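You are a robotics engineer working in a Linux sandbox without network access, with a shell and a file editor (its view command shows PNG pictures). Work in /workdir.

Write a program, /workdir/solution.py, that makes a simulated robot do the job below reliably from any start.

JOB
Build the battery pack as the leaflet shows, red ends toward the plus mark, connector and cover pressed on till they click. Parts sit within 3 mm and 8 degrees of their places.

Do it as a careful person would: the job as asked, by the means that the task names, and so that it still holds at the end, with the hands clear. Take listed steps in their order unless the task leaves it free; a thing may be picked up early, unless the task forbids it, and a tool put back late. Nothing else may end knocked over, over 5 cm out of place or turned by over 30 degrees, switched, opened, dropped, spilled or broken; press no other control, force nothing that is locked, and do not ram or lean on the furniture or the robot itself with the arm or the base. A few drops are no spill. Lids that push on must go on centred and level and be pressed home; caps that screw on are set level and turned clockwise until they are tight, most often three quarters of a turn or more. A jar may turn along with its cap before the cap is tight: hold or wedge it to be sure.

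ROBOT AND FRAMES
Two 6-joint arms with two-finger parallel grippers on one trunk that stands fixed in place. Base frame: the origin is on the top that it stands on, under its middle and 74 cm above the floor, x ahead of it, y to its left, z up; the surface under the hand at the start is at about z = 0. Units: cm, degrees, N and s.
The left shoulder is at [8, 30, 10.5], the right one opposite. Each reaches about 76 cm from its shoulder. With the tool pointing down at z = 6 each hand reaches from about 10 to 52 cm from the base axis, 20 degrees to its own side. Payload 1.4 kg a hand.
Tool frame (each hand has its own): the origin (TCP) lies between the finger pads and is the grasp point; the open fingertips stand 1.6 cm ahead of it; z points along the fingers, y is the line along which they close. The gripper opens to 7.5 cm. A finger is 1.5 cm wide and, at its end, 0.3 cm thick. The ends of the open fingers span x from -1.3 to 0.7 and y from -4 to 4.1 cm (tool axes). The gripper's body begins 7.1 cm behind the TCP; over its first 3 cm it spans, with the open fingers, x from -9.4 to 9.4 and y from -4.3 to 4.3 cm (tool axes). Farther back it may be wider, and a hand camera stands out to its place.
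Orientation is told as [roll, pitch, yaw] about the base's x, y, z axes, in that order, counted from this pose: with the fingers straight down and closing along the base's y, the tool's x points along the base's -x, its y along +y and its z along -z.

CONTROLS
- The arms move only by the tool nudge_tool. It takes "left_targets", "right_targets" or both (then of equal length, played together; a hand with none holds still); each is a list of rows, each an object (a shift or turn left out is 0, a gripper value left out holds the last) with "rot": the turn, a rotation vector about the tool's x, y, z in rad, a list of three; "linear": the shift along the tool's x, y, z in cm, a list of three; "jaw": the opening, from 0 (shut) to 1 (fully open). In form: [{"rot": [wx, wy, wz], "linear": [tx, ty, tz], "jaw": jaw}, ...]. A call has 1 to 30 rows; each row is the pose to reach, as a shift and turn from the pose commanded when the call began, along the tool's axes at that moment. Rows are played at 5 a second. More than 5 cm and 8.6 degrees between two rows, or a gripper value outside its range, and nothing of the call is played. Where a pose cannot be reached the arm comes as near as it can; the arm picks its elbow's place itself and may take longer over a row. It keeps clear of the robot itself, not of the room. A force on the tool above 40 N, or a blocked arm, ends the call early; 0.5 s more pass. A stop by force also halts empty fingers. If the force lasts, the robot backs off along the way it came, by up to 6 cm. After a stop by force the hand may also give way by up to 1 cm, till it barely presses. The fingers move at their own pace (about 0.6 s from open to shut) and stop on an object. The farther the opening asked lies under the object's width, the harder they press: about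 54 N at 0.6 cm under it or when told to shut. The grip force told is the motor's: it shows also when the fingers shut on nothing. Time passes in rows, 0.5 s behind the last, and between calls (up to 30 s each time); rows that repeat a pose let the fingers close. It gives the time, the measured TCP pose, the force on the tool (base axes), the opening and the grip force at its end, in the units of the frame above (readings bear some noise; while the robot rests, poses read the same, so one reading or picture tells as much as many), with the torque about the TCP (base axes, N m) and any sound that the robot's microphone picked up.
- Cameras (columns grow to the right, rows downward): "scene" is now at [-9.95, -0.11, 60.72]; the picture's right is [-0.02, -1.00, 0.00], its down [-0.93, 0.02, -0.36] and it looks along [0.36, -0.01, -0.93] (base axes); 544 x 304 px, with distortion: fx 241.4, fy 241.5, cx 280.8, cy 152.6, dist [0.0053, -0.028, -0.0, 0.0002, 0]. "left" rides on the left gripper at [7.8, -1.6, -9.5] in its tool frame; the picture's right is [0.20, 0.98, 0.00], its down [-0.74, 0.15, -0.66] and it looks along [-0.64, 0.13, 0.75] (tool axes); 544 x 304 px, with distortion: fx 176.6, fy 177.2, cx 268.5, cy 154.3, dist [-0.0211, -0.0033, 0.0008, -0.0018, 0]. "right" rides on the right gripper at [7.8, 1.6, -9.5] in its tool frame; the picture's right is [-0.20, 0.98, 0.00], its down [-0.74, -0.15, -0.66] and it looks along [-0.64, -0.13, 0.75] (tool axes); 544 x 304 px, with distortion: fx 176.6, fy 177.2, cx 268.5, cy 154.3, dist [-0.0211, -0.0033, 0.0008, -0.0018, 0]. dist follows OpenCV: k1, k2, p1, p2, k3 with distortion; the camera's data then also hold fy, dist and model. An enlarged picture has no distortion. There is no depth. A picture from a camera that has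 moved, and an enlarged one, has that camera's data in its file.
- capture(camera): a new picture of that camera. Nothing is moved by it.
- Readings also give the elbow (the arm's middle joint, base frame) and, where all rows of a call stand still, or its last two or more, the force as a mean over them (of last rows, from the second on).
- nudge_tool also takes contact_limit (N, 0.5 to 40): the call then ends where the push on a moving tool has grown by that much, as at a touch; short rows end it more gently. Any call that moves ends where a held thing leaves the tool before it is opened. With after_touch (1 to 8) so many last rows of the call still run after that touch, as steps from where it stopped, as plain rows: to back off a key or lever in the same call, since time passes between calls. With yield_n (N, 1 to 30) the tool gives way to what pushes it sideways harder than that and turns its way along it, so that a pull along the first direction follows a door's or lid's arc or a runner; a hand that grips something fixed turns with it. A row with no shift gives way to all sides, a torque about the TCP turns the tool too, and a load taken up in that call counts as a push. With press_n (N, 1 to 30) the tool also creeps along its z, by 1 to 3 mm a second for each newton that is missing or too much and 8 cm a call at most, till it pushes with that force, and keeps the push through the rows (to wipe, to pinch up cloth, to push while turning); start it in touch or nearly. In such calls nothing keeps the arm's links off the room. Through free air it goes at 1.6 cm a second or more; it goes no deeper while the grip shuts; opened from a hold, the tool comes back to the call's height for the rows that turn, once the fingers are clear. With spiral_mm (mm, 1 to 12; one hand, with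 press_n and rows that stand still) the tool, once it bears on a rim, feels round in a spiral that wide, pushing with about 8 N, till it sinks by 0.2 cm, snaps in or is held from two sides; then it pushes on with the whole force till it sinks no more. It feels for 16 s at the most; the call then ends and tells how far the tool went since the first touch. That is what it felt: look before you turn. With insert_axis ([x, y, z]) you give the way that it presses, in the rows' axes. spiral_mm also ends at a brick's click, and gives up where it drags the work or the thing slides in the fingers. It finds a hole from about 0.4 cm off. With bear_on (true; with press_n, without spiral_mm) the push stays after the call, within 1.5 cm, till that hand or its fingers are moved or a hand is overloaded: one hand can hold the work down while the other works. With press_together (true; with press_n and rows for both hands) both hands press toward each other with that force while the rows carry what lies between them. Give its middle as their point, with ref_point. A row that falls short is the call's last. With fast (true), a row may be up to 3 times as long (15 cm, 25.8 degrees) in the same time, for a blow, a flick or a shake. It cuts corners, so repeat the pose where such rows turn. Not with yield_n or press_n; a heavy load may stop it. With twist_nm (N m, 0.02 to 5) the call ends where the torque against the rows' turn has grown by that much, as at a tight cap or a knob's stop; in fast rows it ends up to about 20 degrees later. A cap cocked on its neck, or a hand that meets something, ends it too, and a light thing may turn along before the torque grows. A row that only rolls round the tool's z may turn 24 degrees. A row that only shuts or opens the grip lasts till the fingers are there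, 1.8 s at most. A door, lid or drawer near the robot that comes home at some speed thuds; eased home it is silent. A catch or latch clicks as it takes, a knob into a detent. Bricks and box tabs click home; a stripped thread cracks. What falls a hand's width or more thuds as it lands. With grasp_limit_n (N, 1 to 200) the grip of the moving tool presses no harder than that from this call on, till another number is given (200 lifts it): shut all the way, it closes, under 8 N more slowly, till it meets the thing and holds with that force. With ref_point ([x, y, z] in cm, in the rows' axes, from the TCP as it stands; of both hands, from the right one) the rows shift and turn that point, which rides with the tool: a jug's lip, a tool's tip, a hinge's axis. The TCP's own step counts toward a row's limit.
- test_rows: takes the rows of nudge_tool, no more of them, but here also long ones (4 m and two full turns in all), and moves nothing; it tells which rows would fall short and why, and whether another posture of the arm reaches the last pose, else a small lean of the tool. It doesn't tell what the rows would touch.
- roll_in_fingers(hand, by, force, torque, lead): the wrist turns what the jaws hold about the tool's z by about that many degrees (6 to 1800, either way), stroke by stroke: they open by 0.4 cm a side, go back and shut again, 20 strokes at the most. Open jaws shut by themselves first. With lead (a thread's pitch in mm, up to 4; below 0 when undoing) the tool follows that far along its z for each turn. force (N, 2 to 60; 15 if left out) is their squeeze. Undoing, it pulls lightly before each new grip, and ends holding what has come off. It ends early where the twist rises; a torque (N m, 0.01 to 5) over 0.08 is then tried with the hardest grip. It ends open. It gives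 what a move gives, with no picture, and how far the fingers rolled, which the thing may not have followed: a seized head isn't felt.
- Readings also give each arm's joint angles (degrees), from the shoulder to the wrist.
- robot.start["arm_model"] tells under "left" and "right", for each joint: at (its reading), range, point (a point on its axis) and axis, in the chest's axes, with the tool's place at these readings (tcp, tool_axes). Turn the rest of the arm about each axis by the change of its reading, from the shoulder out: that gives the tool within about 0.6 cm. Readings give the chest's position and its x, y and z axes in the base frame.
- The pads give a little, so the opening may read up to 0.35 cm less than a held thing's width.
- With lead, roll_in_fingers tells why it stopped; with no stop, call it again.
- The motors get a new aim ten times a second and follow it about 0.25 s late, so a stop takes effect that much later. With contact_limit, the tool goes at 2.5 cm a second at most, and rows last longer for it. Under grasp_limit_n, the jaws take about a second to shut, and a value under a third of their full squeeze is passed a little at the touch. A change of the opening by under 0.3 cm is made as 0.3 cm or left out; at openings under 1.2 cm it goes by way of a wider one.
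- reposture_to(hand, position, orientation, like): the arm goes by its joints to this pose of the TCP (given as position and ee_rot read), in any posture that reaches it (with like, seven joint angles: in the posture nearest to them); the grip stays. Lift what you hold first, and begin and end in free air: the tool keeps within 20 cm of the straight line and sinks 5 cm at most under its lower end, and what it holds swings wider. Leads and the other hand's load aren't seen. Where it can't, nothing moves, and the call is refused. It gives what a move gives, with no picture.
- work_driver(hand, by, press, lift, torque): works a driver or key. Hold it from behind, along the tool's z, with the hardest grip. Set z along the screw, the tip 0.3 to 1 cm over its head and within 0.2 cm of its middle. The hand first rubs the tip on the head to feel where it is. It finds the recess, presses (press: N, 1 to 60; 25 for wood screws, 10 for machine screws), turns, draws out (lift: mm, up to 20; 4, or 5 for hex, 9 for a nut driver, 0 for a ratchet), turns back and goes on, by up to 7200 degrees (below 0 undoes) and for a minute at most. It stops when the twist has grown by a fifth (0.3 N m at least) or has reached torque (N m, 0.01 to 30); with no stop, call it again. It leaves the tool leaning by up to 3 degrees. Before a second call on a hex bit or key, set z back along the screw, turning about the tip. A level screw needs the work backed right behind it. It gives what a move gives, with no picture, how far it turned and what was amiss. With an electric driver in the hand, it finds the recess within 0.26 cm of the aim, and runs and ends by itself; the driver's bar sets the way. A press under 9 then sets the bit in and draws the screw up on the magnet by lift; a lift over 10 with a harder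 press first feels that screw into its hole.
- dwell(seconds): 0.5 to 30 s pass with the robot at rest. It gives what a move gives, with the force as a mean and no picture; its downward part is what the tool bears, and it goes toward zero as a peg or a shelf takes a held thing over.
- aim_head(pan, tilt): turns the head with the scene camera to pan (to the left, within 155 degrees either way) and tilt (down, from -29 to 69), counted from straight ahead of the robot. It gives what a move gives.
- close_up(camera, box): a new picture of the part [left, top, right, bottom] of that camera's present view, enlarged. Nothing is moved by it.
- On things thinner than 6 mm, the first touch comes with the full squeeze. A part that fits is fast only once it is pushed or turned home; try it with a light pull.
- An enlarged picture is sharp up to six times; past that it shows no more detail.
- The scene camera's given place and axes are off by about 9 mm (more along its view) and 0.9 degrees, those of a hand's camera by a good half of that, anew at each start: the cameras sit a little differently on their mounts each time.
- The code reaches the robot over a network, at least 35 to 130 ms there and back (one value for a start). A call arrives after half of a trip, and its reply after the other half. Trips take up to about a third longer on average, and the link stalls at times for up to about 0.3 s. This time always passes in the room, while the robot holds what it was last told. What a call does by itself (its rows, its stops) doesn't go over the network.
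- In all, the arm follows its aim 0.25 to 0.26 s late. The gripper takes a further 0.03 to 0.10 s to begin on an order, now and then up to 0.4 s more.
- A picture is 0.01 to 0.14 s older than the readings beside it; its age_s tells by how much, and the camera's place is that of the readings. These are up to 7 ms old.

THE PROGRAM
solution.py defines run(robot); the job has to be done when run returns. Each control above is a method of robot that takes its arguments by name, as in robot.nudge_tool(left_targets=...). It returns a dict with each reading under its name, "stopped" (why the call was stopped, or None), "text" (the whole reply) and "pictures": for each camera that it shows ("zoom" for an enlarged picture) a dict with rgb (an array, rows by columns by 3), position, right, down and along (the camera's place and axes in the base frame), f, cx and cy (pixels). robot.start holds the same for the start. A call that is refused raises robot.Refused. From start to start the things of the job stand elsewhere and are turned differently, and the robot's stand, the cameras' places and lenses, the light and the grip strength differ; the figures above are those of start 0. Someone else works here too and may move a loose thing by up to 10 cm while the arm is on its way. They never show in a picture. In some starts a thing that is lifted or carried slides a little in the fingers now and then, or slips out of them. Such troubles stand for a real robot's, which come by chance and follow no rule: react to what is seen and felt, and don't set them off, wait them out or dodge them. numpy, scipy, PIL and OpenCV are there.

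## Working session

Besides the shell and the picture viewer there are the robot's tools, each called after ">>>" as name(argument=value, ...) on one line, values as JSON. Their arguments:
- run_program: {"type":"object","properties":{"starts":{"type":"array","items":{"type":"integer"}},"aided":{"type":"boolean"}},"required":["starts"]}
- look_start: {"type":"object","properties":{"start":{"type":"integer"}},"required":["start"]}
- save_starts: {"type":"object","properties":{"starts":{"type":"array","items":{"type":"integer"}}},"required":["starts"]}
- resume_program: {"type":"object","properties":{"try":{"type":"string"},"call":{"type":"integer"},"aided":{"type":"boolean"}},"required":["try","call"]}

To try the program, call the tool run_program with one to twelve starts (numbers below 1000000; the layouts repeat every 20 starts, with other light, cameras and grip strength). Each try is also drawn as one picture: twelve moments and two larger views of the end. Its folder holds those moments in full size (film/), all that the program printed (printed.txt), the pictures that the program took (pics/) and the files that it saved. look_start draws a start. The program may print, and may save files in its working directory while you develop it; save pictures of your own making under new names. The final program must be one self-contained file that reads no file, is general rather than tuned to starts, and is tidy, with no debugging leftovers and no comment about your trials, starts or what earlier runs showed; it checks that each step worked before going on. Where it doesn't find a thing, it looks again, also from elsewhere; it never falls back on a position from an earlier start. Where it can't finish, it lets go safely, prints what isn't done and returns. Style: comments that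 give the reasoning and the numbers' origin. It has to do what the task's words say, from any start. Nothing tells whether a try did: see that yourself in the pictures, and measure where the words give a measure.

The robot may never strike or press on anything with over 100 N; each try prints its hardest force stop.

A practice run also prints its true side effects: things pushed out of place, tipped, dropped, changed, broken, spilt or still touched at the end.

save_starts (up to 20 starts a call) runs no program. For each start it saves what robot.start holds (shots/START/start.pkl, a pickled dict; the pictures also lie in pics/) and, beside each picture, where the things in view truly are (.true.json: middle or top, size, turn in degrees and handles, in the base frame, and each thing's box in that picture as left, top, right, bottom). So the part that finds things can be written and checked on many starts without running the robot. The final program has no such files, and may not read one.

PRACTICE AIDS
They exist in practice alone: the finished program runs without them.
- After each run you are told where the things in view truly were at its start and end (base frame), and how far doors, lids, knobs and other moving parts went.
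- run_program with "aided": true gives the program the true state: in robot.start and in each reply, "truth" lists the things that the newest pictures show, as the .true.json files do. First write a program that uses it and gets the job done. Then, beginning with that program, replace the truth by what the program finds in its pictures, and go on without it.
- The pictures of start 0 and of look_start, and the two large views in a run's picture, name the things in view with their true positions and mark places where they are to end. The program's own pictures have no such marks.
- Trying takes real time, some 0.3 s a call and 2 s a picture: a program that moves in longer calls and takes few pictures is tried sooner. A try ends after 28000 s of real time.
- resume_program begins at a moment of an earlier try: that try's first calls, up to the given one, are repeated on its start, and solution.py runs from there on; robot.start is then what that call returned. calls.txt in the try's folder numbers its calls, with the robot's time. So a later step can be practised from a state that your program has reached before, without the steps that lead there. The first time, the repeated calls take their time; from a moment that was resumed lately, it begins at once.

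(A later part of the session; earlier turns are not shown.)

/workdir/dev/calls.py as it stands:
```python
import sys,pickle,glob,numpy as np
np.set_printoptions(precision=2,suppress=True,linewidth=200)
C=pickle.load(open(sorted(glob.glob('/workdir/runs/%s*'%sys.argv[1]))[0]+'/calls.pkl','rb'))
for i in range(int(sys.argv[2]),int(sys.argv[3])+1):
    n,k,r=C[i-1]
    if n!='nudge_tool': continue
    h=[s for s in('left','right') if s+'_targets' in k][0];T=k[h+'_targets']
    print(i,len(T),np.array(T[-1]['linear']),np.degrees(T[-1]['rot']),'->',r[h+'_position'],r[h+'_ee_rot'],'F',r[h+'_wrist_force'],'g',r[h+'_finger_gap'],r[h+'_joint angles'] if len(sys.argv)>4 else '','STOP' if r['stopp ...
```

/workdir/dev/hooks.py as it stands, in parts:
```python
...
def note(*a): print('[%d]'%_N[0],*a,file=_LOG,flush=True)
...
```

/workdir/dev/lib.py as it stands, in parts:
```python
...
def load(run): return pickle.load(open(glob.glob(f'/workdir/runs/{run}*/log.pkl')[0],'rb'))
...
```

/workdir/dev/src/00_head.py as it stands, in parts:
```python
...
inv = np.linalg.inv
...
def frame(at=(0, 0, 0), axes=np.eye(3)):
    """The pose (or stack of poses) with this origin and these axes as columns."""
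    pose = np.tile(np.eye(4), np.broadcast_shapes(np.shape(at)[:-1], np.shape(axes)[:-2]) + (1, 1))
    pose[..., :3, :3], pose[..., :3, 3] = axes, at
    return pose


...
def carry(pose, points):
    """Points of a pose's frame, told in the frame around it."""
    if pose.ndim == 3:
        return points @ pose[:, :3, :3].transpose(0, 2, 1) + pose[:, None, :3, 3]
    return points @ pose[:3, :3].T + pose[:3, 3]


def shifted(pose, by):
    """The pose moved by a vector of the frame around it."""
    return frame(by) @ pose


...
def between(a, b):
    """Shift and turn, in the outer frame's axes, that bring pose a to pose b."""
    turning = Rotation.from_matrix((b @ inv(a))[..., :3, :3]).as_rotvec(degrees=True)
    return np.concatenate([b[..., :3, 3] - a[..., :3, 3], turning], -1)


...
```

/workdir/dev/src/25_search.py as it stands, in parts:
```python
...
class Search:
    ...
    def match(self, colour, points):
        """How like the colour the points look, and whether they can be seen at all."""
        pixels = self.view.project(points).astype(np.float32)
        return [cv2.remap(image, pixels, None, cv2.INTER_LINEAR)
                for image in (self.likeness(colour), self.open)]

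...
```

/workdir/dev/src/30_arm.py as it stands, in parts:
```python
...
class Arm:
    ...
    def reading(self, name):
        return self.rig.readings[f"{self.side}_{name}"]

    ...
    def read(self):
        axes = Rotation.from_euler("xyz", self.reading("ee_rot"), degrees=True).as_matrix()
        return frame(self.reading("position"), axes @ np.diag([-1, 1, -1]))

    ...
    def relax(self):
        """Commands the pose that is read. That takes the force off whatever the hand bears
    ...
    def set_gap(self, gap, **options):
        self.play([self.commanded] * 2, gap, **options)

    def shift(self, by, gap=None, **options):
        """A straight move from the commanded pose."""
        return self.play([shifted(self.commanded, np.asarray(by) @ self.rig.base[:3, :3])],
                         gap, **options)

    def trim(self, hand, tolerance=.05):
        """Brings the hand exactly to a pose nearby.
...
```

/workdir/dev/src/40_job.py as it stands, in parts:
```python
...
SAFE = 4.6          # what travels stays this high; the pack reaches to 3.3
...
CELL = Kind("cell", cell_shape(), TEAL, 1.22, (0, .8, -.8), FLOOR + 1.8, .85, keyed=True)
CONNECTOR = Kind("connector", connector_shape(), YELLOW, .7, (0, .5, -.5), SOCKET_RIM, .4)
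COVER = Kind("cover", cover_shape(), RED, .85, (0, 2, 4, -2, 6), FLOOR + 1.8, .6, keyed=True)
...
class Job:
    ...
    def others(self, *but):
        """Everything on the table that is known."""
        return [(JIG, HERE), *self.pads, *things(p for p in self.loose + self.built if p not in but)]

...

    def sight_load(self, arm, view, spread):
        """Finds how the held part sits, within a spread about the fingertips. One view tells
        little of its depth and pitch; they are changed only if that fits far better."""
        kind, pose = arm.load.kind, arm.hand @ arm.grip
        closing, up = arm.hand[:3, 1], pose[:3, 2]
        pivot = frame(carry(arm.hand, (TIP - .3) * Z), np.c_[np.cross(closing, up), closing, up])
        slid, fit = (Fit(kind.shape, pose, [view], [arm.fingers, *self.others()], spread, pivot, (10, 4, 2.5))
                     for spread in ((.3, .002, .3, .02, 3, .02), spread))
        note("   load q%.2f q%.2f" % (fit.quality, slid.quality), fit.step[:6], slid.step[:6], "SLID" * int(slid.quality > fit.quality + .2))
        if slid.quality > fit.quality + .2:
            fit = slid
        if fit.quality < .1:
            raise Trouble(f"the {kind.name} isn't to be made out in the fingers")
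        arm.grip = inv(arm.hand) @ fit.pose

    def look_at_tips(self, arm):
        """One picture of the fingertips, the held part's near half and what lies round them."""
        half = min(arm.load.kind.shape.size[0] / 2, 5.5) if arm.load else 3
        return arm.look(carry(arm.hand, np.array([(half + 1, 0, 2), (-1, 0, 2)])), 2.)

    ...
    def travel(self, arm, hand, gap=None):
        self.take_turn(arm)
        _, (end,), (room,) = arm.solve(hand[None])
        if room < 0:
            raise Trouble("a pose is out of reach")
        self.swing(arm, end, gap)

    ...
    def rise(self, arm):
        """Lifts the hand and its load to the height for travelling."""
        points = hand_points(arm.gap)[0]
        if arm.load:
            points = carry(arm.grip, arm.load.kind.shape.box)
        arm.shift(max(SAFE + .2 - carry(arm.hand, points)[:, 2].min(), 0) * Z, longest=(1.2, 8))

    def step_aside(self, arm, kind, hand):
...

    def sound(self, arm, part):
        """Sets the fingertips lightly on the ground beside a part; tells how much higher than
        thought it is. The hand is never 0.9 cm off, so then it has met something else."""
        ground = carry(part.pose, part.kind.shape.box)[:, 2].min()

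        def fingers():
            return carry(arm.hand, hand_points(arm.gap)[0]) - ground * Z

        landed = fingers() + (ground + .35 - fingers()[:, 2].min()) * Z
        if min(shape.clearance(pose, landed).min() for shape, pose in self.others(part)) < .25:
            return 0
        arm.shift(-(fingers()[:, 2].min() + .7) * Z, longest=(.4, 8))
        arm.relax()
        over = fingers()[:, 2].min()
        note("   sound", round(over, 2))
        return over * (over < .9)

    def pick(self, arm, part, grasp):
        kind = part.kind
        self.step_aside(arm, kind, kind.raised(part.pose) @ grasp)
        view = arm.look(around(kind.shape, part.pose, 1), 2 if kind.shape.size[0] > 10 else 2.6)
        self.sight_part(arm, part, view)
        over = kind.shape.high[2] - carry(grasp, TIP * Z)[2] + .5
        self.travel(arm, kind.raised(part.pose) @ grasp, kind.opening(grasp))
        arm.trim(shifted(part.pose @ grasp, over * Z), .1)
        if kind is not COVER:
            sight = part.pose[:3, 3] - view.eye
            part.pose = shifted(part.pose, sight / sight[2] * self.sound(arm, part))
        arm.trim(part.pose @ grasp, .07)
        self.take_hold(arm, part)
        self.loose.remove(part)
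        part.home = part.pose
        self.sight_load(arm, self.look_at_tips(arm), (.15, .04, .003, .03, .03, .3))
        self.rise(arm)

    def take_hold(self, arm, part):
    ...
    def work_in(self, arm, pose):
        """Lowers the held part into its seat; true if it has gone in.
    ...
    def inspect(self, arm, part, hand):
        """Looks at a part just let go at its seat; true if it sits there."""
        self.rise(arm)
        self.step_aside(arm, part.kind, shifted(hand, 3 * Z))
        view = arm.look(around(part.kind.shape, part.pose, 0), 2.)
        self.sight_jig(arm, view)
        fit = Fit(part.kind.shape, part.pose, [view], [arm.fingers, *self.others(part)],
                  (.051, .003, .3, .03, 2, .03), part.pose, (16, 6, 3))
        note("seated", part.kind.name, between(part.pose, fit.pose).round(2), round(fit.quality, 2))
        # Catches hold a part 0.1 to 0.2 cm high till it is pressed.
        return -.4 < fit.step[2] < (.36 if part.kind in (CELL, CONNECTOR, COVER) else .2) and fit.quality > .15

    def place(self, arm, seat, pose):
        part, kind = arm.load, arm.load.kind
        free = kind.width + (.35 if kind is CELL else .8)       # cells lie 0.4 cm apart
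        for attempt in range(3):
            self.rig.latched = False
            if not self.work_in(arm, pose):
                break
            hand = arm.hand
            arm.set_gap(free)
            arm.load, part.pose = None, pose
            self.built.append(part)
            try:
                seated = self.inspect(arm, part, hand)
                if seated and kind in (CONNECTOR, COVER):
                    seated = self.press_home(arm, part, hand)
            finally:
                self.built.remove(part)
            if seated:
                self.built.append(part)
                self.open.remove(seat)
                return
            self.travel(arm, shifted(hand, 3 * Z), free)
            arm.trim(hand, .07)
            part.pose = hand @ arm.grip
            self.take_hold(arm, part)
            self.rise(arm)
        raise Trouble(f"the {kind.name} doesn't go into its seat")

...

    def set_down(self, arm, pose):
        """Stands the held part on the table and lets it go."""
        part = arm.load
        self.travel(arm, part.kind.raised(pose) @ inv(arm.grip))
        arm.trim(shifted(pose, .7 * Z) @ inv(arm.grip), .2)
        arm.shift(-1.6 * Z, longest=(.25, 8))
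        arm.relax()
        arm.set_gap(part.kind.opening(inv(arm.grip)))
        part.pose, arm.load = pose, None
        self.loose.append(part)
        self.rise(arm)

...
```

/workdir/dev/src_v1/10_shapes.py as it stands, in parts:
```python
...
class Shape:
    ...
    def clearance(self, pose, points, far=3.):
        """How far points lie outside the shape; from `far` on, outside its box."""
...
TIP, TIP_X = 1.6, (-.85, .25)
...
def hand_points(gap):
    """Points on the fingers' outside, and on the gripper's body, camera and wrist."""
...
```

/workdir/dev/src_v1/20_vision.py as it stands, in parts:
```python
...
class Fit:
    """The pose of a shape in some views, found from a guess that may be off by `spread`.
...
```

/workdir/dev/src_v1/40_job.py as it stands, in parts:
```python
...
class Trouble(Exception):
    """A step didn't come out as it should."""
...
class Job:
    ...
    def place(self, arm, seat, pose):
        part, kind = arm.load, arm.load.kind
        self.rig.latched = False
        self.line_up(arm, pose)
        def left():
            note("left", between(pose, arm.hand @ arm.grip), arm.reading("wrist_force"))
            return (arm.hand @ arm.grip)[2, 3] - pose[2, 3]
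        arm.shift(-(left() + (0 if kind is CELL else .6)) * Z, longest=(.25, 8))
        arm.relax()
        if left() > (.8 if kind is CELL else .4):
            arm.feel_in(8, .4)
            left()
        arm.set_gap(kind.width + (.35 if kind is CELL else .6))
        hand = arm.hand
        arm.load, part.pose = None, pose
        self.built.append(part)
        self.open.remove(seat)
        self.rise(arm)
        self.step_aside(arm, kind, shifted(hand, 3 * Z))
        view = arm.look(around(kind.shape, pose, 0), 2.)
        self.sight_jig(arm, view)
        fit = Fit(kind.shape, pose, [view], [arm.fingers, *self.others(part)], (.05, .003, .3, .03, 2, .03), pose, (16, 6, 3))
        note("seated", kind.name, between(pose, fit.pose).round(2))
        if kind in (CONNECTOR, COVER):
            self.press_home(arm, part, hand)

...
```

```bash
cd /workdir; python3 dev/hist.py 037_start37 "blue contact" 95 125 | cut -c1-150; awk -F'[][]' '$2>=84 && $2<=135' runs/037_start37/notes.txt | grep -v anchor | cut -c1-170
```

```text
95 nudge true [-12.35 -16.90   1.40] turn None tilt 2
96 close true [-12.35 -16.90   1.40] turn None tilt 2 | est [-12.37 -16.91   1.53] pitch 0.1 roll -0.0 err(part axes) [ 0.02  0.01 -0.13]
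97 nudge true [-12.45 -16.80   6.20] turn None tilt 1 | est [-12.19 -16.82   5.79] pitch -5.5 roll -0.2 err(part axes) [-0.30  0.01  0.38]
98 nudge true [-0.55 10.50  5.90] turn None tilt 5 | est [-0.35 10.56  5.62] pitch -0.4 roll 0.2 err(part axes) [-0.20 -0.06  0.28]
99 close true [-0.55 10.50  5.90] turn None tilt 5 | est [-0.35 10.56  5.62] pitch -0.4 roll 0.2 err(part axes) [-0.20 -0.06  0.28]
100 nudge true [-0.75 10.50  3.80] turn None tilt 5 | est [-0.40 10.54  3.38] pitch -0.3 roll -0.1 err(part axes) [-0.35 -0.04  0.42]
101 close true [-0.75 10.50  3.80] turn None tilt 5 | est [-0.40 10.54  3.38] pitch -0.3 roll -0.1 err(part axes) [-0.35 -0.04  0.42]
102 nudge true [-1.05 10.60  3.70] turn None tilt 4 | est [-0.51 10.63  3.16] pitch -0.3 roll -0.3 err(part axes) [-0.54 -0.03  0.53]
103 nudge true [-1.05 10.60  3.70] turn None tilt 4 | est [-0.50 10.60  3.24] pitch -0.3 roll -0.3 err(part axes) [-0.55 -0.01  0.45]
104 nudge true [-0.95 10.60  3.90] turn None tilt 5 | est [-0.42 10.66  3.43] pitch 0.4 roll 0.1 err(part axes) [-0.52 -0.06  0.47]
105 nudge true [-1.05 10.60  3.90] turn None tilt 5 | est [-0.48 10.63  3.42] pitch 0.1 roll 0.1 err(part axes) [-0.56 -0.04  0.49]
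106 nudge true [-0.95 10.70  3.20] turn None tilt 5 | est [-0.43 10.70  2.72] pitch 0.3 roll 0.2 err(part axes) [-0.52  0.00  0.48]
107 nudge true [-0.85 10.90  3.30] turn None tilt 6 | est [-0.34 10.92  2.71] pitch 0.9 roll 0.9 err(part axes) [-0.50 -0.01  0.60]
108 repos true [-0.85 10.90  3.30] turn None tilt 6 | est [-0.32 10.94  2.82] pitch 1.0 roll 1.0 err(part axes) [-0.52 -0.03  0.49]
109 nudge true [-0.95 10.70  3.60] turn None tilt 5 | est [-0.43 10.75  3.16] pitch 0.7 roll 0.6 err(part axes) [-0.52 -0.04  0.45]
110 close true [-0.95 10.70  3.60] turn None tilt 5 | est [-0.43 10.75  3.16] pitch 0.7 roll 0.6 err(part axes) [-0.52 -0.04  0.45]
111 nudge true [-1.05 10.80  4.40] turn None tilt 5 | est [-0.36 10.80  3.84] pitch 0.5 roll 0.7 err(part axes) [-0.68  0.01  0.56]
112 nudge true [-1.05 10.80  4.20] turn None tilt 5 | est [-0.44 10.77  3.69] pitch 0.3 roll 0.3 err(part axes) [-0.61  0.03  0.51]
113 nudge true [-1.05 10.70  4.10] turn None tilt 5 | est [-0.41 10.70  3.52] pitch 0.1 roll -0.0 err(part axes) [-0.64 -0.00  0.58]
114 nudge true [-1.05 10.70  4.00] turn None tilt 5 | est [-0.41 10.69  3.52] pitch 0.1 roll -0.0 err(part axes) [-0.64  0.01  0.48]
115 nudge true [-1.15 10.60  3.70] turn None tilt 4 | est [-0.57 10.60  3.20] pitch -0.1 roll -0.3 err(part axes) [-0.58 -0.01  0.50]
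116 nudge true [-1.15 10.60  3.70] turn None tilt 4 | est [-0.55 10.61  3.21] pitch -0.1 roll -0.1 err(part axes) [-0.60 -0.01  0.49]
117 nudge true [-1.15 10.60  4.00] turn None tilt 5 | est [-0.47 10.57  3.43] pitch -0.1 roll -0.2 err(part axes) [-0.68  0.03  0.57]
118 nudge true [-1.05 10.80  3.20] turn None tilt 5 | est [-0.37 10.76  2.62] pitch 0.1 roll 0.1 err(part axes) [-0.67  0.04  0.58]
119 nudge true [-1.05 10.80  3.20] turn None tilt 5 | est [-0.37 10.77  2.62] pitch 0.4 roll 0.6 err(part axes) [-0.68  0.04  0.58]
120 repos true [-1.05 10.80  3.20] turn None tilt 5 | est [-0.34 10.76  2.70] pitch 0.5 roll 0.7 err(part axes) [-0.70  0.05  0.50]
121 nudge true [-1.05 10.80  3.90] turn None tilt 5 | est [-0.34 10.72  3.43] pitch 0.5 roll 0.6 err(part axes) [-0.71  0.09  0.47]
122 close true [-1.05 10.80  3.90] turn None tilt 5 | est [-0.34 10.72  3.43] pitch 0.5 roll 0.6 err(part axes) [-0.71  0.09  0.47]
123 nudge true [-1.05 10.70  3.90] turn None tilt 5 | est [-0.80 10.77  3.38] pitch 0.2 roll 0.4 err(part axes) [-0.25 -0.07  0.52]
124 nudge true [-1.05 10.70  4.10] turn None tilt 5 | est [-0.71 10.74  3.60] pitch 0.1 roll 0.1 err(part axes) [-0.34 -0.04  0.50]
125 nudge true [-0.95 10.70  4.20] turn None tilt 5 | est [-0.62 10.67  3.64] pitch 0.1 roll 0.1 err(part axes) [-0.33  0.03  0.56]
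[86]    fit114 inspect board q0.50 n155 [ 0.04 -0.   -0.01 -0.02 -0.62  0.02  0.  ]
[86] seated board [-0.   -0.04 -0.01 -0.62  0.02  0.02] 0.5
[86] plan right blue plate [-12.36 -16.92   1.4 ] grasp [-0.95  0.    1.74] [ 0.42 -0.   -0.91] seat [-0.36 10.65  2.1 ]
[86] pick right blue plate t=136
[88]    identify blue plate [(0.46, -12.2, -16.9), (0.08, -15.7, -16.2)]
[88]    sighted [np.float64(0.76), np.float64(0.77)] [ 0.11 -0.02 -0.   -0.01 -0.11 -0.32]
[92]    sound 0.13
[95]    gap 0 -> 0.27 58.2
[96]    load q0.40 q0.61 [-0.1   0.05 -0.    0.   -0.01  0.  ] [ 0.22  0.   -0.46 -0.    5.29 -0.  ] SLID
[97] place right blue plate t=149
[99]    load q0.57 q0.67 [ 0.13 -0.    0.   -0.01 -0.    0.  ] [-0.05  0.    0.17 -0.   -5.54 -0.01] 
[99]    miss [0.24 0.11 2.03]
[101]    load q0.45 q0.52 [ 0.08  0.    0.    0.   -0.   -0.  ] [-0.09  0.    0.12 -0.   -6.96 -0.01] 
[101]    miss [0.24 0.12 0.15]
[108] left [ 0.04  0.29  0.72  0.99 -1.02 -0.02] 0 0
[110]    load q0.45 q0.43 [ 0.01  0.   -0.    0.   -0.   -0.  ] [-0.25  0.    0.15 -0.   -5.84 -0.01] 
[110]    miss [0.08 0.15 0.39]
[120] left [ 0.02  0.11  0.6   0.66 -0.51  0.44] 0 0
[122]    load q0.44 q0.53 [-0.18  0.   -0.    0.   -0.   -0.  ] [-0.38  0.    0.23 -0.   -6.27 -0.01] 
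[122]    miss [0.08 0.19 0.03]
[132] left [-0.17  0.15  0.63  1.03 -0.77 -0.06] -0.14 0
[134]    load q0.44 q0.49 [ 0.12 -0.    0.   -0.   -0.    0.  ] [-0.03  0.    0.13 -0.   -4.93 -0.  ] 
[134]    miss [0.11 0.19 0.33]
```

```bash
cd /workdir; awk -F'[][]' '$2>=356 && $2<=370' runs/037_start33/notes.txt | grep -v "anchor" | cut -c1-230; python3 dev/calls.py 037_start33 358 370 j | cut -c1-250; python3 dev/hist.py 037_start33 "connector" 358 372 | cut -c1-150
```

```text
[357]    fit287 inspect cell q0.66 n74 [ 0.12  0.   -0.08  0.    0.1  -0.01  0.05]
[357] seated cell [ 0.   -0.12 -0.08  0.1  -0.   -0.01] 0.66
[357] plan right connector [-11.41 -33.72   0.8 ] grasp [0.3 0.  1.7] [ 0.  0. -1.] seat [  0.   -12.35   2.  ]
[357] pick right connector t=431
[360]    identify connector [(0.79, -11.7, -33.6)]
[360]    sighted [np.float64(0.87), np.float64(0.87)] [-0.24  0.1  -0.   -0.37  0.54  0.2 ]
[365]    sound -0.14
[368]    gap 0 -> 0.0 39.2
[369]    gap 3.4 -> 3.4 0.1
[369] TROUBLE the fingers didn't close on the connector
358 29 [-38.32  25.18 -12.32] [-5.62 -7.54 23.37] -> [16.37, 51.9, 12.04] [-0.2, -0.3, 65.2] F [0.9, 1.4, 0.9] g 7.21 [-64.9, 2.8, 0.0, 102.7, 74.2, 89.8, 0.4] 
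359 18 [20.35 18.9   4.64] [ -1.35   3.16 -96.52] -> [24.7, -25.37, 7.38] [2.7, 1.2, 31.3] F [1.0, -0.1, -0.1] g 7.24 [15.5, -5.1, 0.0, 121.5, 65.4, 87.7, -15.8] 
361 4 [-0.11 -3.77 -0.17] [-0.04  0.25 -0.18] -> [26.59, -28.42, 7.38] [2.9, 1.2, 31.7] F [-2.2, 1.1, -0.8] g 3.43 [7.6, -2.2, 0.0, 118.8, 65.6, 87.9, -24.1] 
362 6 [-0.09 -0.18  3.43] [ 0. -0.  0.] -> [26.76, -28.46, 4.09] [2.8, 1.0, 31.7] F [0.1, -0.7, 0.2] g 3.43 [7.5, 0.1, 0.0, 124.3, 57.7, 87.9, -24.2] 
363 2 [ 0.   -0.06  0.13] [-0.02  0.16 -0.04] -> [26.8, -28.47, 3.92] [2.8, 1.0, 31.7] F [-1.6, 2.0, -1.0] g 3.43 [7.5, 0.4, 0.0, 124.4, 57.3, 87.9, -24.2] 
364 8 [-0.07 -0.14  2.83] [0. 0. 0.] -> [26.9, -28.5, 1.59] [2.7, 0.9, 31.7] F [-0.4, 1.6, 5.6] g 3.43 [7.4, 2.7, 0.0, 127.8, 51.4, 87.9, -24.3] 
366 3 [ 0.04  0.02 -0.96] [-0.13  0.32 -0.05] -> [26.86, -28.49, 2.35] [3.0, 1.4, 31.8] F [0.4, 0.6, -0.3] g 3.43 [7.4, 2.3, 0.0, 126.4, 53.8, 87.9, -24.3] 
367 2 [-0.   -0.03 -0.14] [ 0.12 -0.13  0.02] -> [26.87, -28.51, 2.53] [2.9, 1.2, 31.8] F [0.0, 0.8, -0.5] g 3.43 [7.4, 1.9, 0.0, 126.3, 54.1, 87.9, -24.4] 
368 2 [0. 0. 0.] [-0. -0.  0.] -> [26.88, -28.53, 2.63] [2.9, 1.2, 31.7] F [-0.9, -0.6, 0.0] g 0.0 [7.3, 2.0, 0.0, 126.1, 54.3, 87.9, -24.5] 
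369 2 [0. 0. 0.] [-0. -0.  0.] -> [26.88, -28.51, 2.63] [2.9, 1.2, 31.8] F [0.7, 1.0, -0.4] g 3.4 [7.3, 1.9, 0.0, 126.1, 54.3, 87.9, -24.4] 
370 1 [-0.  0.  0.] [-0. -0.  0.] -> [16.33, 51.88, 12.03] [-0.2, -0.2, 65.3] F [0.1, 0.1, -0.3] g 7.21 [-64.9, 2.8, 0.0, 102.8, 74.2, 89.8, 0.4] 
358 nudge true [-11.35 -33.60   0.80] turn None tilt 0
359 nudge true [-11.35 -33.60   0.80] turn None tilt 0
360 close true [-11.35 -33.60   0.80] turn None tilt 0
361 nudge true [-19.25 -34.50   0.80] turn None tilt 0
362 nudge true [-19.25 -34.50   0.80] turn None tilt 0
363 nudge true [-19.25 -34.50   0.80] turn None tilt 0
364 nudge true [-19.25 -34.50   0.80] turn None tilt 0
365 repos true [-19.25 -34.50   0.80] turn None tilt 0
366 nudge true [-19.25 -34.50   0.80] turn None tilt 0
367 nudge true [-19.25 -34.50   0.80] turn None tilt 0
368 nudge true [-19.25 -34.50   0.80] turn None tilt 0
369 nudge true [-19.25 -34.50   0.80] turn None tilt 0
370 nudge true [-19.25 -34.50   0.80] turn None tilt 0
371 nudge true [-19.25 -34.50   0.80] turn None tilt 0
372 nudge true [-19.25 -34.50   0.80] turn None tilt 0
```

```bash
cd /workdir; ls runs | cut -d_ -f1 | uniq -c | awk '{printf "%s:%s ",$2,$1}'; echo; python3 dev/slides.py 02 03 2>/dev/null | awk '/^0/{h=$0;next} {print h,$0}' | grep -v "cell z[23]\.[0-9]>2.1" | python3 -c "
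import sys,re
for l in sys.stdin:
    m=re.search(r'd\[([^\]]*)\]',l)
    if not m: print(l.strip());continue
    d=[abs(float(x)) for x in m[1].split()];t=re.search(r'tilt (-?\d+)>(-?\d+)',l)
    if max(d)>.68 or (t and abs(int(t[1])-int(t[2]))>3): print(l.strip())
" | head -70
```

```text
002:1 003:1 004:1 005:1 006:1 007:1 008:1 009:1 010:1 011:10 012:10 013:1 014:1 015:1 016:1 017:1 018:1 019:1 020:1 021:1 022:1 023:1 024:1 025:6 026:1 027:1 028:12 029:1 030:4 031:1 032:12 033:1 034:1 035:1 036:1 037:12 
025_start0     189 white z2.8>2.6 d[-0.08 -0.06  0.10] tilt 2>9
025_start4     182 white z4.1>4.1 d[-0.07 -0.07 -0.04] tilt 2>6
025_start4     184 white z4.1>2.1 d[ 3.05 -6.82 -2.34] tilt 6>0
025_start5     122 white z2.8>2.5 d[-0.12 -0.12 -0.43] tilt 2>10
025_start5     191 white z3.9>3.9 d[ 0.05  0.33  0.04] tilt 2>9
025_start5     193 white z3.9>3.6 d[-0.60 -0.03 -0.48] tilt 9>-36
025_start7     131 white z2.7>2.5 d[-0.12 -0.01 -0.24] tilt 3>10
025_start9     388 conne z2.5>2.3 d[-0.02 -0.09 -0.23] tilt 1>8
030_start13     322 red p z2.8>2.5 d[ 0.27  0.02 -0.29] tilt 2>11
030_start14     171 conne z2.5>2.4 d[ 0.01  0.16 -0.07] tilt 1>13
030_start14     510 board z3.4>3.0 d[ 0.09 -0.06  0.07] tilt 4>0
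030_start14     544 board z3.0>3.0 d[ 0.05 -0.21  0.05] tilt 2>10
030_start8     179 conne z2.5>2.3 d[-0.00 -0.03 -0.19] tilt 1>8
032_start0     62 board z5.9>6.4 d[ 0.70  0.30  0.65] tilt 0>1
037_start20     353 cell z0.9>0.9 d[ 0.01  1.18 -0.06]
037_start25     127 board z3.3>4.4 d[ 0.37 -0.01 -0.03] tilt 2>6
037_start25     483 board z3.5>2.7 d[ 0.06  0.12 -0.78] tilt 6>5
037_start25     494 board z2.7>2.7 d[-0.17 -0.12 -1.65] tilt 5>5
037_start25     496 board z2.7>2.7 d[ 0.08  0.06  2.06] tilt 5>5
037_start25     505 board z2.7>2.7 d[ 0.10  0.02  1.32] tilt 5>5
037_start33     152 white z6.6>6.4 d[ 0.12 -0.12 -0.03] tilt 1>7
037_start33     161 white z2.4>2.1 d[-0.03  0.03 -0.28] tilt 8>0
037_start33     395 conne z5.5>5.3 d[ 0.35 -0.41 -0.25] tilt 0>6
037_start33     396 conne z5.3>4.9 d[-0.15  0.15 -0.28] tilt 6>1
037_start37     98 blue  z6.2>5.9 d[ 0.10 -0.07 -0.10] tilt 1>5
037_start37     239 blue  z1.1>0.9 d[-0.03 -0.01 -0.24] tilt 4>0
037_start39     90 board z3.1>2.6 d[ 0.04 -0.05 -0.54] tilt 1>5
037_start39     158 board z1.5>1.0 d[ 0.18 -0.03  0.13] tilt 5>0
037_start39 508
```

```bash
cd /workdir; python3 - <<'E'
import glob,re,numpy as np
for d in sorted(glob.glob('runs/03[27]*')):
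    L=open(d+'/notes.txt').read().split('\n');name=None;first=False;out=[]
    for l in L:
        m=re.match(r'\[(\d+)\] (pick|place) \w+ (.*) t=',l)
        if m: name=m[3];st=m[2];k=0
        m=re.match(r'\[(\d+)\]    load q(\S+) q(\S+) \[([^\]]*)\] \[([^\]]*)\]',l)
        if m:
            s=np.array(m[4].split(),float);f=np.array(m[5].split(),float)
            if st=='place' and abs(s[0])>.2 or 'SLID' in l or float(m[2])<.35: out.append('%s %s %s#%d q%s/%s along %.2f free %s %s'%(m[1],name[:5],st,k,m[2],m[3],s[0],f[[0,2,4]],'SLID'*('SLID' in l)))
            k+=1
    if out: print(d[5:],*out[:7],sep='\n   ')
E
python3 dev/hist.py 037_start20 cell 349 356 | cut -c1-150; awk -F'[][]' '$2>=338 && $2<=358' runs/037_start20/notes.txt | grep -v "anchor" | cut -c1-200
```

```text
037_start20
   368 cell place#0 q0.28/0.30 along -0.07 free [ 0.03 -0.11 -2.26] 
   371 cell place#1 q0.29/0.39 along 0.01 free [ 0.1  -0.09 -2.02] 
037_start24
   146 white place#1 q0.85/0.84 along 0.35 free [ 0.38  0.01 -1.71] 
   227 cell place#1 q0.32/0.36 along -0.04 free [ 0.02 -0.03 -1.45] 
   246 cell place#0 q0.31/0.32 along -0.02 free [-0.02  0.04 -0.94] 
   277 cell place#0 q0.32/0.34 along -0.01 free [-0.09  0.11  0.29] 
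   343 cell place#0 q0.26/0.29 along -0.02 free [-0.16  0.35  4.87] 
   345 cell place#1 q0.28/0.32 along 0.00 free [ 0.    0.   -0.67] 
037_start25
   119 board place#5 q0.34/0.44 along -0.01 free [ 0.56 -0.54 -4.88] 
   126 board place#6 q0.28/0.57 along -0.01 free [ 0.64 -0.66 -5.13] SLID
   470 board pick#0 q0.20/0.24 along 0.29 free [0.78 0.01 7.12] 
   473 board place#0 q0.17/0.35 along -0.08 free [-0.29  1.97 -9.29] 
   477 board place#1 q0.33/0.42 along 0.47 free [  0.97   2.13 -10.65] 
   495 board place#2 q0.30/0.42 along 0.01 free [ 0.21 -0.44 -1.79] 
   497 board place#3 q0.37/0.52 along 0.40 free [ 0.93 -1.05  2.66] 
037_start27
   129 blue  place#2 q0.47/0.50 along -0.28 free [-0.12 -0.23 -0.12] 
   313 cell place#0 q0.31/0.36 along -0.01 free [ 0.01 -0.03 -1.11] 
   398 cell place#1 q0.31/0.35 along 0.01 free [ 0.15 -0.15 -1.72] 
037_start28
   183 red p place#1 q0.34/0.32 along 0.00 free [-0.01  0.04 -0.73] 
   191 red p place#2 q0.29/0.31 along 0.00 free [-0.    0.03 -0.85] 
   335 cell place#1 q0.33/0.33 along -0.00 free [-0.03  0.05  1.17] 
037_start29
   131 white place#0 q0.59/0.92 along 0.00 free [-0.36  0.72 -1.54] SLID
   338 white place#0 q0.67/0.70 along 0.39 free [0.09 0.41 0.64] 
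   445 cell place#0 q0.26/0.29 along 0.00 free [ 0.03 -0.14 -2.46] 
   449 cell place#1 q0.33/0.44 along -0.04 free [ 0.06 -0.19 -2.09] 
037_start31
   165 white place#0 q0.85/0.83 along 0.29 free [ 0.16  0.26 -0.05] 
   308 cell place#0 q0.32/0.33 along -0.06 free [-0.03 -0.1  -1.8 ] 
037_start33
   150 white pick#0 q0.51/0.76 along 0.06 free [-0.02 -0.56  7.78] SLID
   153 white place#0 q0.70/0.80 along 0.24 free [-0.06  0.51 -7.58] 
   183 red p place#1 q0.32/0.38 along 0.00 free [ 0.1  -0.15 -0.7 ] 
037_start34
   251 red p place#1 q0.34/0.36 along 0.00 free [ 0.08 -0.12 -0.84] 
   359 cell place#1 q0.34/0.39 along 0.01 free [-0.11  0.21  1.37] 
   381 cell place#0 q0.30/0.30 along -0.02 free [-0.09  0.19  1.41] 
037_start37
   96 blue  pick#0 q0.40/0.61 along -0.10 free [ 0.22 -0.46  5.29] SLID
   319 white place#0 q0.77/0.81 along -0.34 free [-0.38  0.06 -0.71] 
   350 red p place#1 q0.32/0.35 along 0.00 free [ 0.05 -0.07 -1.27] 
   402 cell place#0 q0.31/0.32 along -0.03 free [-0.04  0.04 -0.  ] 
037_start38
   251 cell place#1 q0.34/0.38 along -0.04 free [ 0.02 -0.1  -1.16] 
   324 cell place#0 q0.32/0.33 along -0.03 free [-0.08  0.09 -0.19] 
037_start39
   78 board place#1 q0.30/0.54 along 0.54 free [ 0.34 -0.66  1.01] SLID
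   82 board place#2 q0.25/0.32 along 0.00 free [-0.4   0.68  0.27] 
   139 board place#7 q0.28/0.33 along -0.01 free [ 0.14 -0.21  3.84] 
   189 board place#0 q0.32/0.34 along -0.00 free [ 0.03 -0.14  0.75] 
   422 cell place#0 q0.27/0.32 along 0.02 free [ 0.09 -0.15  0.02] 
   424 cell place#1 q0.28/0.29 along -0.00 free [ 0.06 -0.14 -0.13] 
349 nudge true [  0.75  20.00   1.80] turn None tilt 89 | est [  0.15  20.04   1.57] pitch 0.5 roll -0.1 err(part axes) [ 0.40 -0.46  0.23]
350 nudge true [  0.55  20.00   1.70] turn None tilt 89 | est [-0.03 20.05  1.54] pitch 0.2 roll 0.1 err(part axes) [ 0.38 -0.44  0.16]
351 nudge true [  0.45  19.80   0.90] turn None tilt 90 | est [-0.10 19.91  0.67] pitch -0.4 roll -0.2 err(part axes) [ 0.31 -0.47  0.23]
352 repos true [  0.45  19.80   0.90] turn None tilt 90 | est [-0.06 19.91  0.74] pitch -0.5 roll -0.2 err(part axes) [ 0.28 -0.44  0.16]
353 nudge true [-0.35 20.60  0.90] turn None tilt 90 | est [-0.07 19.87  0.73] pitch -0.5 roll -0.2 err(part axes) [ 0.32  0.71  0.18]
354 nudge true [-0.35 20.70  0.90] turn None tilt 90
355 nudge true [-0.35 20.70  0.90] turn None tilt 90
356 close true [-0.35 20.70  0.90] turn None tilt 90
[338]    identify cell [(0.46, -12.7, 22.5)]
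[338]    sighted [np.float64(0.52), np.float64(0.52)] [-0.16  0.28 -0.   -0.    0.02 -1.93]
[342]    sound 0.03
[345]    gap 0 -> 1.68 53.8
[346]    load q0.85 q0.85 [-0.1   0.    0.    0.    0.    0.09] [-0.11 -0.    0.12 -0.   -0.8   0.01] 
[347] set_down left t=447
[353]    gap 4.03 -> 4.08 0.0
[354] plan left cell [ 0.   20.    0.91] grasp [-0.3   0.    1.29] [ 0.  0. -1.] seat [-1.47  7.1   2.1 ]
[354] pick left cell t=458
[356]    identify cell [(0.43, -0.6, 20.6)]
[356]    sighted [np.float64(0.52), np.float64(0.52)] [-0.63  0.61 -0.   -0.72  0.7   0.6 ]
```

```bash
cd /workdir; for a in "24 white 138 150" "29 white 126 134" "29 white 334 342" "31 white 161 169" "37 white 315 323" "39 protection 71 84"; do set -- $a; echo "== $a"; python3 dev/hist.py 037_start$1 $2 $3 $4 | grep est | sed 's/turn None//; s/| est.*pitch/pitch/; s/(part axes)//' | cut -c1-110; done
```

```text
== 24 white 138 150
140 close true [-12.35 -22.10   1.40]  tilt 1 pitch -0.3 roll -0.1 err [-0.47 -0.01  0.09]
141 nudge true [-12.25 -22.00   5.80]  tilt 1 pitch -0.2 roll -0.1 err [-0.57 -0.07  0.15]
142 nudge true [ 0.25 -3.70  5.60]  tilt 1 pitch -0.2 roll -0.1 err [-0.62  0.13  0.07]
143 close true [ 0.25 -3.70  5.60]  tilt 1 pitch -0.2 roll -0.1 err [-0.62  0.13  0.07]
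144 nudge true [-0.05 -3.70  3.60]  tilt 1 pitch -0.2 roll -0.1 err [-0.37  0.01  0.01]
145 nudge true [-0.15 -3.60  3.40]  tilt 1 pitch 0.3 roll 0.3 err [-0.44  0.06  0.01]
146 close true [-0.15 -3.60  3.40]  tilt 1 pitch 0.3 roll 0.3 err [-0.44  0.06  0.01]
147 nudge true [-0.25 -3.60  3.30]  tilt 1 pitch 0.0 roll 0.1 err [ 0.00  0.04 -0.05]
148 nudge true [-0.45 -3.60  3.20]  tilt 2 pitch 0.0 roll 0.0 err [-0.04  0.04 -0.07]
149 nudge true [-0.55 -3.60  3.20]  tilt 1 pitch 0.0 roll 0.1 err [ 0.07 -0.01 -0.04]
150 nudge true [-0.55 -3.60  3.30]  tilt 1 pitch -0.1 roll 0.0 err [ 0.03  0.04 -0.06]
== 29 white 126 134
128 close true [-12.35  -6.50   1.40]  tilt 1 pitch 0.2 roll -0.2 err [-0.12  0.11 -0.21]
129 nudge true [-12.25  -6.70   5.40]  tilt 0 pitch 0.3 roll -0.4 err [-0.03  0.16 -0.13]
130 nudge true [-0.55  3.60  5.70]  tilt 1 pitch 0.3 roll 0.1 err [-0.08  0.11  0.06]
131 close true [-0.55  3.60  5.70]  tilt 1 pitch 0.3 roll 0.1 err [-0.08  0.11  0.06]
132 nudge true [-0.35  3.50  3.10]  tilt 2 pitch 0.2 roll -0.0 err [ 0.18  0.06 -0.64]
133 nudge true [-0.25  3.50  2.90]  tilt 2 pitch 0.3 roll -0.1 err [ 0.19  0.02 -0.71]
134 close true [-0.25  3.50  2.90]  tilt 2 pitch 0.3 roll -0.1 err [ 0.19  0.02 -0.71]
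== 29 white 334 342
335 close true [-12.35 -22.10   1.40]  tilt 2 pitch 0.2 roll -0.2 err [-0.07 -0.02  0.13]
336 nudge true [-12.45 -22.10   5.70]  tilt 2 pitch -0.0 roll -0.3 err [ 0.18 -0.04  0.19]
337 nudge true [-0.15 -4.00  5.60]  tilt 1 pitch -0.2 roll 0.3 err [ 0.25 -0.21  0.02]
338 close true [-0.15 -4.00  5.60]  tilt 1 pitch -0.2 roll 0.3 err [ 0.25 -0.21  0.02]
339 nudge true [-0.35 -3.70  3.70]  tilt 1 pitch 0.3 roll 0.3 err [ 0.11 -0.14 -0.01]
340 nudge true [-0.45 -3.80  3.40]  tilt 2 pitch -0.3 roll -0.2 err [ 0.05 -0.14  0.04]
341 close true [-0.45 -3.80  3.40]  tilt 2 pitch -0.3 roll -0.2 err [ 0.05 -0.14  0.04]
342 nudge true [-0.45 -3.70  3.50]  tilt 2 pitch 0.1 roll 0.1 err [-0.02 -0.09  0.09]
== 31 white 161 169
162 close true [-12.35 -22.10   1.40]  tilt 1 pitch 0.2 roll 0.1 err [ 0.04  0.10  0.09]
163 nudge true [-12.45 -22.00   5.80]  tilt 0 pitch 0.2 roll -0.1 err [-0.21  0.10  0.15]
164 nudge true [-0.35 -3.80  5.70]  tilt 0 pitch -0.1 roll -0.1 err [-0.19  0.07  0.02]
165 close true [-0.35 -3.80  5.70]  tilt 0 pitch -0.1 roll -0.1 err [-0.19  0.07  0.02]
166 nudge true [-0.35 -3.90  3.80]  tilt 0 pitch -0.4 roll -0.2 err [-0.10  0.20  0.03]
167 nudge true [-0.35 -3.80  3.40]  tilt 1 pitch 0.1 roll 0.2 err [-0.19  0.17  0.03]
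168 close true [-0.35 -3.80  3.40]  tilt 1 pitch 0.1 roll 0.2 err [-0.19  0.17  0.03]
169 nudge true [-0.25 -3.70  3.40]  tilt 0 pitch -0.2 roll 0.2 err [-0.07  0.03  0.00]
== 37 white 315 323
316 close true [-12.35  -6.50   1.50]  tilt 2 pitch 0.0 roll 0.1 err [-0.45 -0.05  0.01]
317 nudge true [-12.45  -6.50   5.50]  tilt 1 pitch 0.0 roll 0.1 err [-0.39 -0.07  0.01]
318 nudge true [-0.85  3.50  5.70]  tilt 1 pitch 0.3 roll -0.1 err [-0.50 -0.02  0.04]
319 close true [-0.85  3.50  5.70]  tilt 1 pitch 0.3 roll -0.1 err [-0.50 -0.02  0.04]
320 nudge true [-0.45  3.50  3.80]  tilt 1 pitch 0.5 roll 0.1 err [ 0.02 -0.08  0.03]
321 nudge true [-0.45  3.40  3.40]  tilt 1 pitch -0.3 roll 0.1 err [ 0.08 -0.06  0.03]
322 close true [-0.45  3.40  3.40]  tilt 1 pitch -0.3 roll 0.1 err [ 0.08 -0.06  0.03]
323 nudge true [-0.45  3.40  3.40]  tilt 1 pitch -0.1 roll -0.1 err [ 0.07 -0.13  0.03]
== 39 protection 71 84
71 close true [-31.35  -7.90   0.90]  tilt 1 pitch 0.2 roll -0.0 err [ 0.12  0.21 -0.59]
72 nudge true [-31.35  -7.90   4.80]  tilt 1 pitch -0.1 roll 0.4 err [ 0.16  0.08 -0.55]
73 nudge true [ 2.35  0.20  5.50]  tilt 1 pitch -0.0 roll 0.3 err [-0.08 -0.02 -0.12]
74 close true [ 2.35  0.20  5.50]  tilt 1 pitch -0.0 roll 0.3 err [-0.08 -0.02 -0.12]
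75 nudge true [ 2.45  0.10  3.50]  tilt 1 pitch -0.4 roll 0.1 err [ 0.05  0.04 -0.04]
76 nudge true [ 2.45  0.10  3.20]  tilt 1 pitch -0.4 roll 0.1 err [ 0.02  0.08 -0.03]
77 nudge true [ 2.35  0.00  3.30]  tilt 0 pitch 0.1 roll -0.4 err [ 0.06  0.01  0.01]
78 close true [ 2.35  0.00  3.30]  tilt 0 pitch 0.1 roll -0.4 err [ 0.06  0.01  0.01]
79 nudge true [ 2.45  0.40  3.80]  tilt 0 pitch -0.3 roll 0.2 err [-0.35  0.02  0.68]
80 nudge true [ 2.25  0.50  4.00]  tilt 1 pitch -0.3 roll -0.5 err [-0.36  0.04  0.71]
81 nudge true [ 2.55  0.40  4.20]  tilt 1 pitch 0.2 roll 0.0 err [-0.34  0.08  0.68]
82 close true [ 2.55  0.40  4.20]  tilt 1 pitch 0.2 roll 0.0 err [-0.34  0.08  0.68]
83 nudge true [ 2.45  0.40  4.30]  tilt 1 pitch -0.0 roll -0.1 err [-0.30  0.02  0.68]
84 nudge true [ 2.45  0.40  4.30]  tilt 1 pitch -0.0 roll -0.0 err [-0.33  0.01  0.67]
```

```bash
cd /workdir; cat dev/ev.py | head -30; ls -d runs/*start16; for r in $(ls -d runs/0[23]*start16); do grep -n "TROUBLE\|plan .* cover\|pick .* cover" $r/notes.txt | cut -c1-150; done
```

```text
"events: loose things that moved untouched, held things that slid, drops"
import sys,pickle,glob,re,numpy as np
np.set_printoptions(precision=1,suppress=True,linewidth=200)
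for d in sorted(sum((glob.glob('/workdir/runs/%s*'%a) for a in sys.argv[1].split(',')),[])):
    C=pickle.load(open(d+'/calls.pkl','rb'));known=[];out=[];prev=None
    for i,(n,k,r) in enumerate(C):
        t=r.get('text','')
        if re.search('thud|left the|leaves|slip|slid',t): out.append('%d %s'%(i+1,[l[:110] for l in t.split('\n') if re.search('thud|left the|leaves|slip|slid',l)]))
        if n!='close_up': continue
        est=r.get('est');J=-r['base']
        for t in r.get('truth',[]):
            c=np.array(t['centre'])
            if any(m==t['name'] and np.linalg.norm(c-p)<.7 for m,p in known): continue
            held=est and np.linalg.norm((est[0][1]@est[0][2])[:3,3]+J-c)<4.5
            incase=abs(c[0]-J[0])<4.5 and abs(c[1]-J[1])<14.5 and c[2]>1.9
            if not held and not incase:
                cnt=sum(m==t['name'] for m,p in known);lim={'battery cell':6,'white contact plate':2,'lid hinge':2,'memory stick':2,'speaker':2}.get(t['name'],1)
                if cnt>=lim: out.append('%d moved %s to %s tilt %s'%(i+1,t['name'],c,t.get('tilt')))
                known.append((t['name'],c))
    print(d.split('/')[-1],len(C),'; '.join(out)[:600])
runs/012_start16
runs/028_start16
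runs/032_start16
377:[441] plan left cover [ 9.41 10.76  0.6 ] grasp [-0.52  0.    1.37] [ 0.14 -0.   -0.99] seat [0.  0.  2.7]
378:[441] pick left cover t=536
397:[467] TROUBLE the jig isn't to be made out
400:[488] TROUBLE no grasp brings the cover to its seat
420:[525] plan left cover [ 9.27 10.72  0.73] grasp [-0.52  0.    1.37] [ 0.14 -0.   -0.99] seat [0.  0.  2.7]
421:[525] pick left cover t=702
```

```bash
cd /workdir; python3 dev/ev.py 028,030,032 | cut -c1-260; python3 dev/hist.py 028_start16 cover 436 470 | awk '{k=$3 $4 $5 $6 $7; if (k!=p) print; p=k}' | cut -c1-130 | head -20
```

```text
028_start10 555 
028_start12 657 111 moved leaflet to [61.6 -1.5 14.1] tilt 5; 148 moved leaflet to [60.4 -1.7 13.3] tilt 0
028_start13 230 
028_start14 172 
028_start15 647 
028_start16 490 444 moved battery cover to [49.8 15.6  0.6] tilt 0
028_start18 691 
028_start19 478 
028_start2 421 
028_start3 124 
028_start6 467 
028_start8 486 
030_start13 527 
030_start14 545 
030_start15 651 
030_start8 557 
032_start0 527 409 moved battery cell to [28.9 20.3  0.9] tilt 90
032_start1 509 386 moved battery connector to [18.3  1.9  0.8] tilt 0
032_start10 532 
032_start12 467 
032_start13 1156 656 moved battery connector to [18.3  6.7  0.8] tilt 0; 789 moved battery connector to [ 38.3 -17.1   0.8] tilt 0; 998 moved battery cover to [16.3  6.9  0.6] tilt 0
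032_start15 474 
032_start16 568 
032_start19 376 
032_start2 578 410 moved battery connector to [18.5  6.8  0.8] tilt 0
032_start3 558 
032_start6 520 
032_start8 626 510 moved battery connector to [18.4 -7.8  0.8] tilt 0; 583 moved battery cover to [12.4 -2.   0.6] tilt 0
436 nudge true [  9.35  10.70   0.60] turn None tilt 0
443 nudge true [ 11.55  15.60   0.60] turn None tilt 0
450 nudge true [ 11.65  15.70   0.60] turn None tilt 0
452 nudge true [ 11.65  15.60   5.20] turn None tilt 0 | est [ 11.67  15.77   5.17] pitch 0.0 roll -0.2 err(part axes) [ 0.17 -0.0
453 nudge true [-0.15 -0.10  4.80] turn None tilt 1 | est [-0.10 -0.02  4.81] pitch -0.4 roll -0.5 err(part axes) [ 0.08 -0.05 -0.
455 nudge true [-0.15 -0.10  3.70] turn None tilt 1 | est [-0.11 -0.07  3.74] pitch -0.2 roll -0.4 err(part axes) [ 0.03 -0.04 -0.
456 nudge true [-0.05 -0.10  3.80] turn None tilt 1 | est [-0.07  0.01  3.87] pitch -0.2 roll -0.4 err(part axes) [ 0.11  0.02 -0.
457 nudge true [-0.05  0.00  3.90] turn None tilt 0 | est [-0.02  0.03  3.94] pitch 0.0 roll -0.0 err(part axes) [ 0.03 -0.03 -0.0
459 nudge true [-0.05  0.00  2.90] turn None tilt 0 | est [-0.00  0.09  2.89] pitch 0.0 roll 0.2 err(part axes) [ 0.09 -0.05  0.01
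460 nudge true [ 0.15  0.00  3.20] turn None tilt 1 | est [ 0.02 -0.05  3.12] pitch 0.7 roll 0.6 err(part axes) [-0.05  0.13  0.08
461 nudge true [ 0.05  0.00  2.90] turn None tilt 0 | est [ 0.01  0.09  2.87] pitch 0.5 roll 0.3 err(part axes) [ 0.09  0.04  0.03
```

```bash
cd /workdir; rm -rf dev/src_v2; cp -r dev/src dev/src_v2; python3 - <<'E'
import re
p='dev/src/40_job.py';s=open(p).read()
def rep(a,b,cnt=1):
    global s
    assert s.count(a)>=1,a
    s=s.replace(a,b) if cnt==0 else s.replace(a,b,cnt)
def block(start,end,new):
    global s
    i=s.index(start);j=s.index(end,i);s=s[:i]+new+s[j:]

block('    def sight_load(','    def look_at_tips(','''    def sight_load(self, arm, view, spread):
        """Finds how the held part sits, within a spread about the fingertips. One view tells
        too little of its depth and pitch; those are kept as they were when it was taken."""
        kind, pose = arm.load.kind, arm.hand @ arm.grip
        closing, up = arm.hand[:3, 1], pose[:3, 2]
        pivot = frame(carry(arm.hand, (TIP - .3) * Z), np.c_[np.cross(closing, up), closing, up])
        fit = Fit(kind.shape, pose, [view], [arm.fingers, *self.others()], spread, pivot)
        note("   load q%.2f" % fit.quality, fit.step[:6])
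        if fit.quality < .1:
            raise Trouble(f"the {kind.name} isn't to be made out in the fingers")
        arm.grip = inv(arm.hand) @ fit.pose

''')
block('    def sound(','    def pick(','''    def feel(self, arm, level):
        """Sets the fingertips on what lies under them, with about 3 N; tells how far over
        a level that is."""
        arm.shift((level - .7 - arm.tips[:, 2].min()) * Z, longest=(.4, 8))
        arm.relax()
        return arm.tips[:, 2].min() - level

    def sound(self, arm, part):
        """How much higher than thought the ground beside a part is, if it is free to touch.
        The hand is never 0.9 cm off, so then it has met something else."""
        ground = carry(part.pose, part.kind.shape.box)[:, 2].min()
        landed = arm.tips + (ground + .35 - arm.tips[:, 2].min()) * Z
        if min(shape.clearance(pose, landed).min() for shape, pose in self.others(part)) < .25:
            return 0
        over = self.feel(arm, ground)
        note("   sound", round(over, 2))
        return over * (over < .9)

''')
rep('''        points = hand_points(arm.gap)[0]
        if arm.load:
            points = carry(arm.grip, arm.load.kind.shape.box)
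        arm.shift(max(SAFE + .2 - carry(arm.hand, points)[:, 2].min(), 0) * Z, longest=(1.2, 8))
''','''        points = carry(arm.hand @ arm.grip, arm.load.kind.shape.box) if arm.load else arm.tips
        arm.shift(max(SAFE + .2 - points[:, 2].min(), 0) * Z, longest=(1.2, 8))
''')
rep('(.051, .003, .3, .03, 2, .03)','(.05, .003, .3, .03, 2, .03)')
block('    def place(','    def set_down(','''    def poise(self, arm, part, hand, gap):
        """Brings the fingertips over the middle of a part's top; gives their pose on it."""
        top = carry(part.pose, part.kind.shape.high * Z)
        hand = shifted(hand, top - carry(hand, np.array([np.mean(TIP_X), 0, TIP])))
        self.travel(arm, shifted(hand, 2.5 * Z), gap)
        arm.trim(shifted(hand, 1.2 * Z), .07)
        return hand

    def feels_seated(self, arm, part, hand):
        """With one end on a wall, a part's middle stands 0.45 cm high."""
        self.poise(arm, part, hand, 0)
        over = self.feel(arm, carry(part.pose, part.kind.shape.high * Z)[2])
        note("   felt", round(over, 2))
        self.rise(arm)
        return abs(over) < .3

    def press_home(self, arm, part, hand):
        """Presses on the part's middle; true once its catch is heard. Through a grip the
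        bending wrist would prise it up again, and on a single point it would tip; so the
        fingertips stand on it, a little apart."""
        hand = self.poise(arm, part, hand, .4 * part.kind.width)
        for _ in range(16):
            # Catches take at 24 N at the most; the robot stops itself at 40 N.
            if self.rig.latched or arm.reading("wrist_force")[2] > 30:
                break
            drift = np.clip(between(hand, arm.hand)[:3], -.2, .2) * (1, 1, 0)
            arm.shift(-.7 * Z - drift, longest=(.25, 8))
            note("   press", between(hand, arm.hand), arm.reading("wrist_force"))
        arm.relax()
        self.rise(arm)
        return self.rig.latched

    def place(self, arm, seat, pose, grasp):
        """Sets the held part in and checks it; one that doesn't sit is taken out again."""
        part, kind, hand = arm.load, arm.load.kind, pose @ grasp
        free = kind.width + (.35 if kind is CELL else .8)       # cells lie 0.4 cm apart
        self.rig.latched = False
        self.work_in(arm, pose)
        arm.set_gap(free)
        arm.load, part.pose = None, pose
        self.unchecked = part, seat, arm, hand
        seated = self.inspect(arm, part, hand)
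        if kind in (CONNECTOR, COVER):
            seated = seated and self.press_home(arm, part, hand)
        elif not seated:        # thin parts are seen at a slant, so touch has the last word
            seated = self.feels_seated(arm, part, hand)
        if not seated:
            self.travel(arm, shifted(hand, 3 * Z), free)
            arm.trim(hand, .07)
            self.take_hold(arm, part)
            raise Trouble(f"the {kind.name} doesn't sit in its seat")
        self.built.append(part)
        self.open.remove(seat)

''')
open(p,'w').write(s)
E
```

```text
(no output)
```

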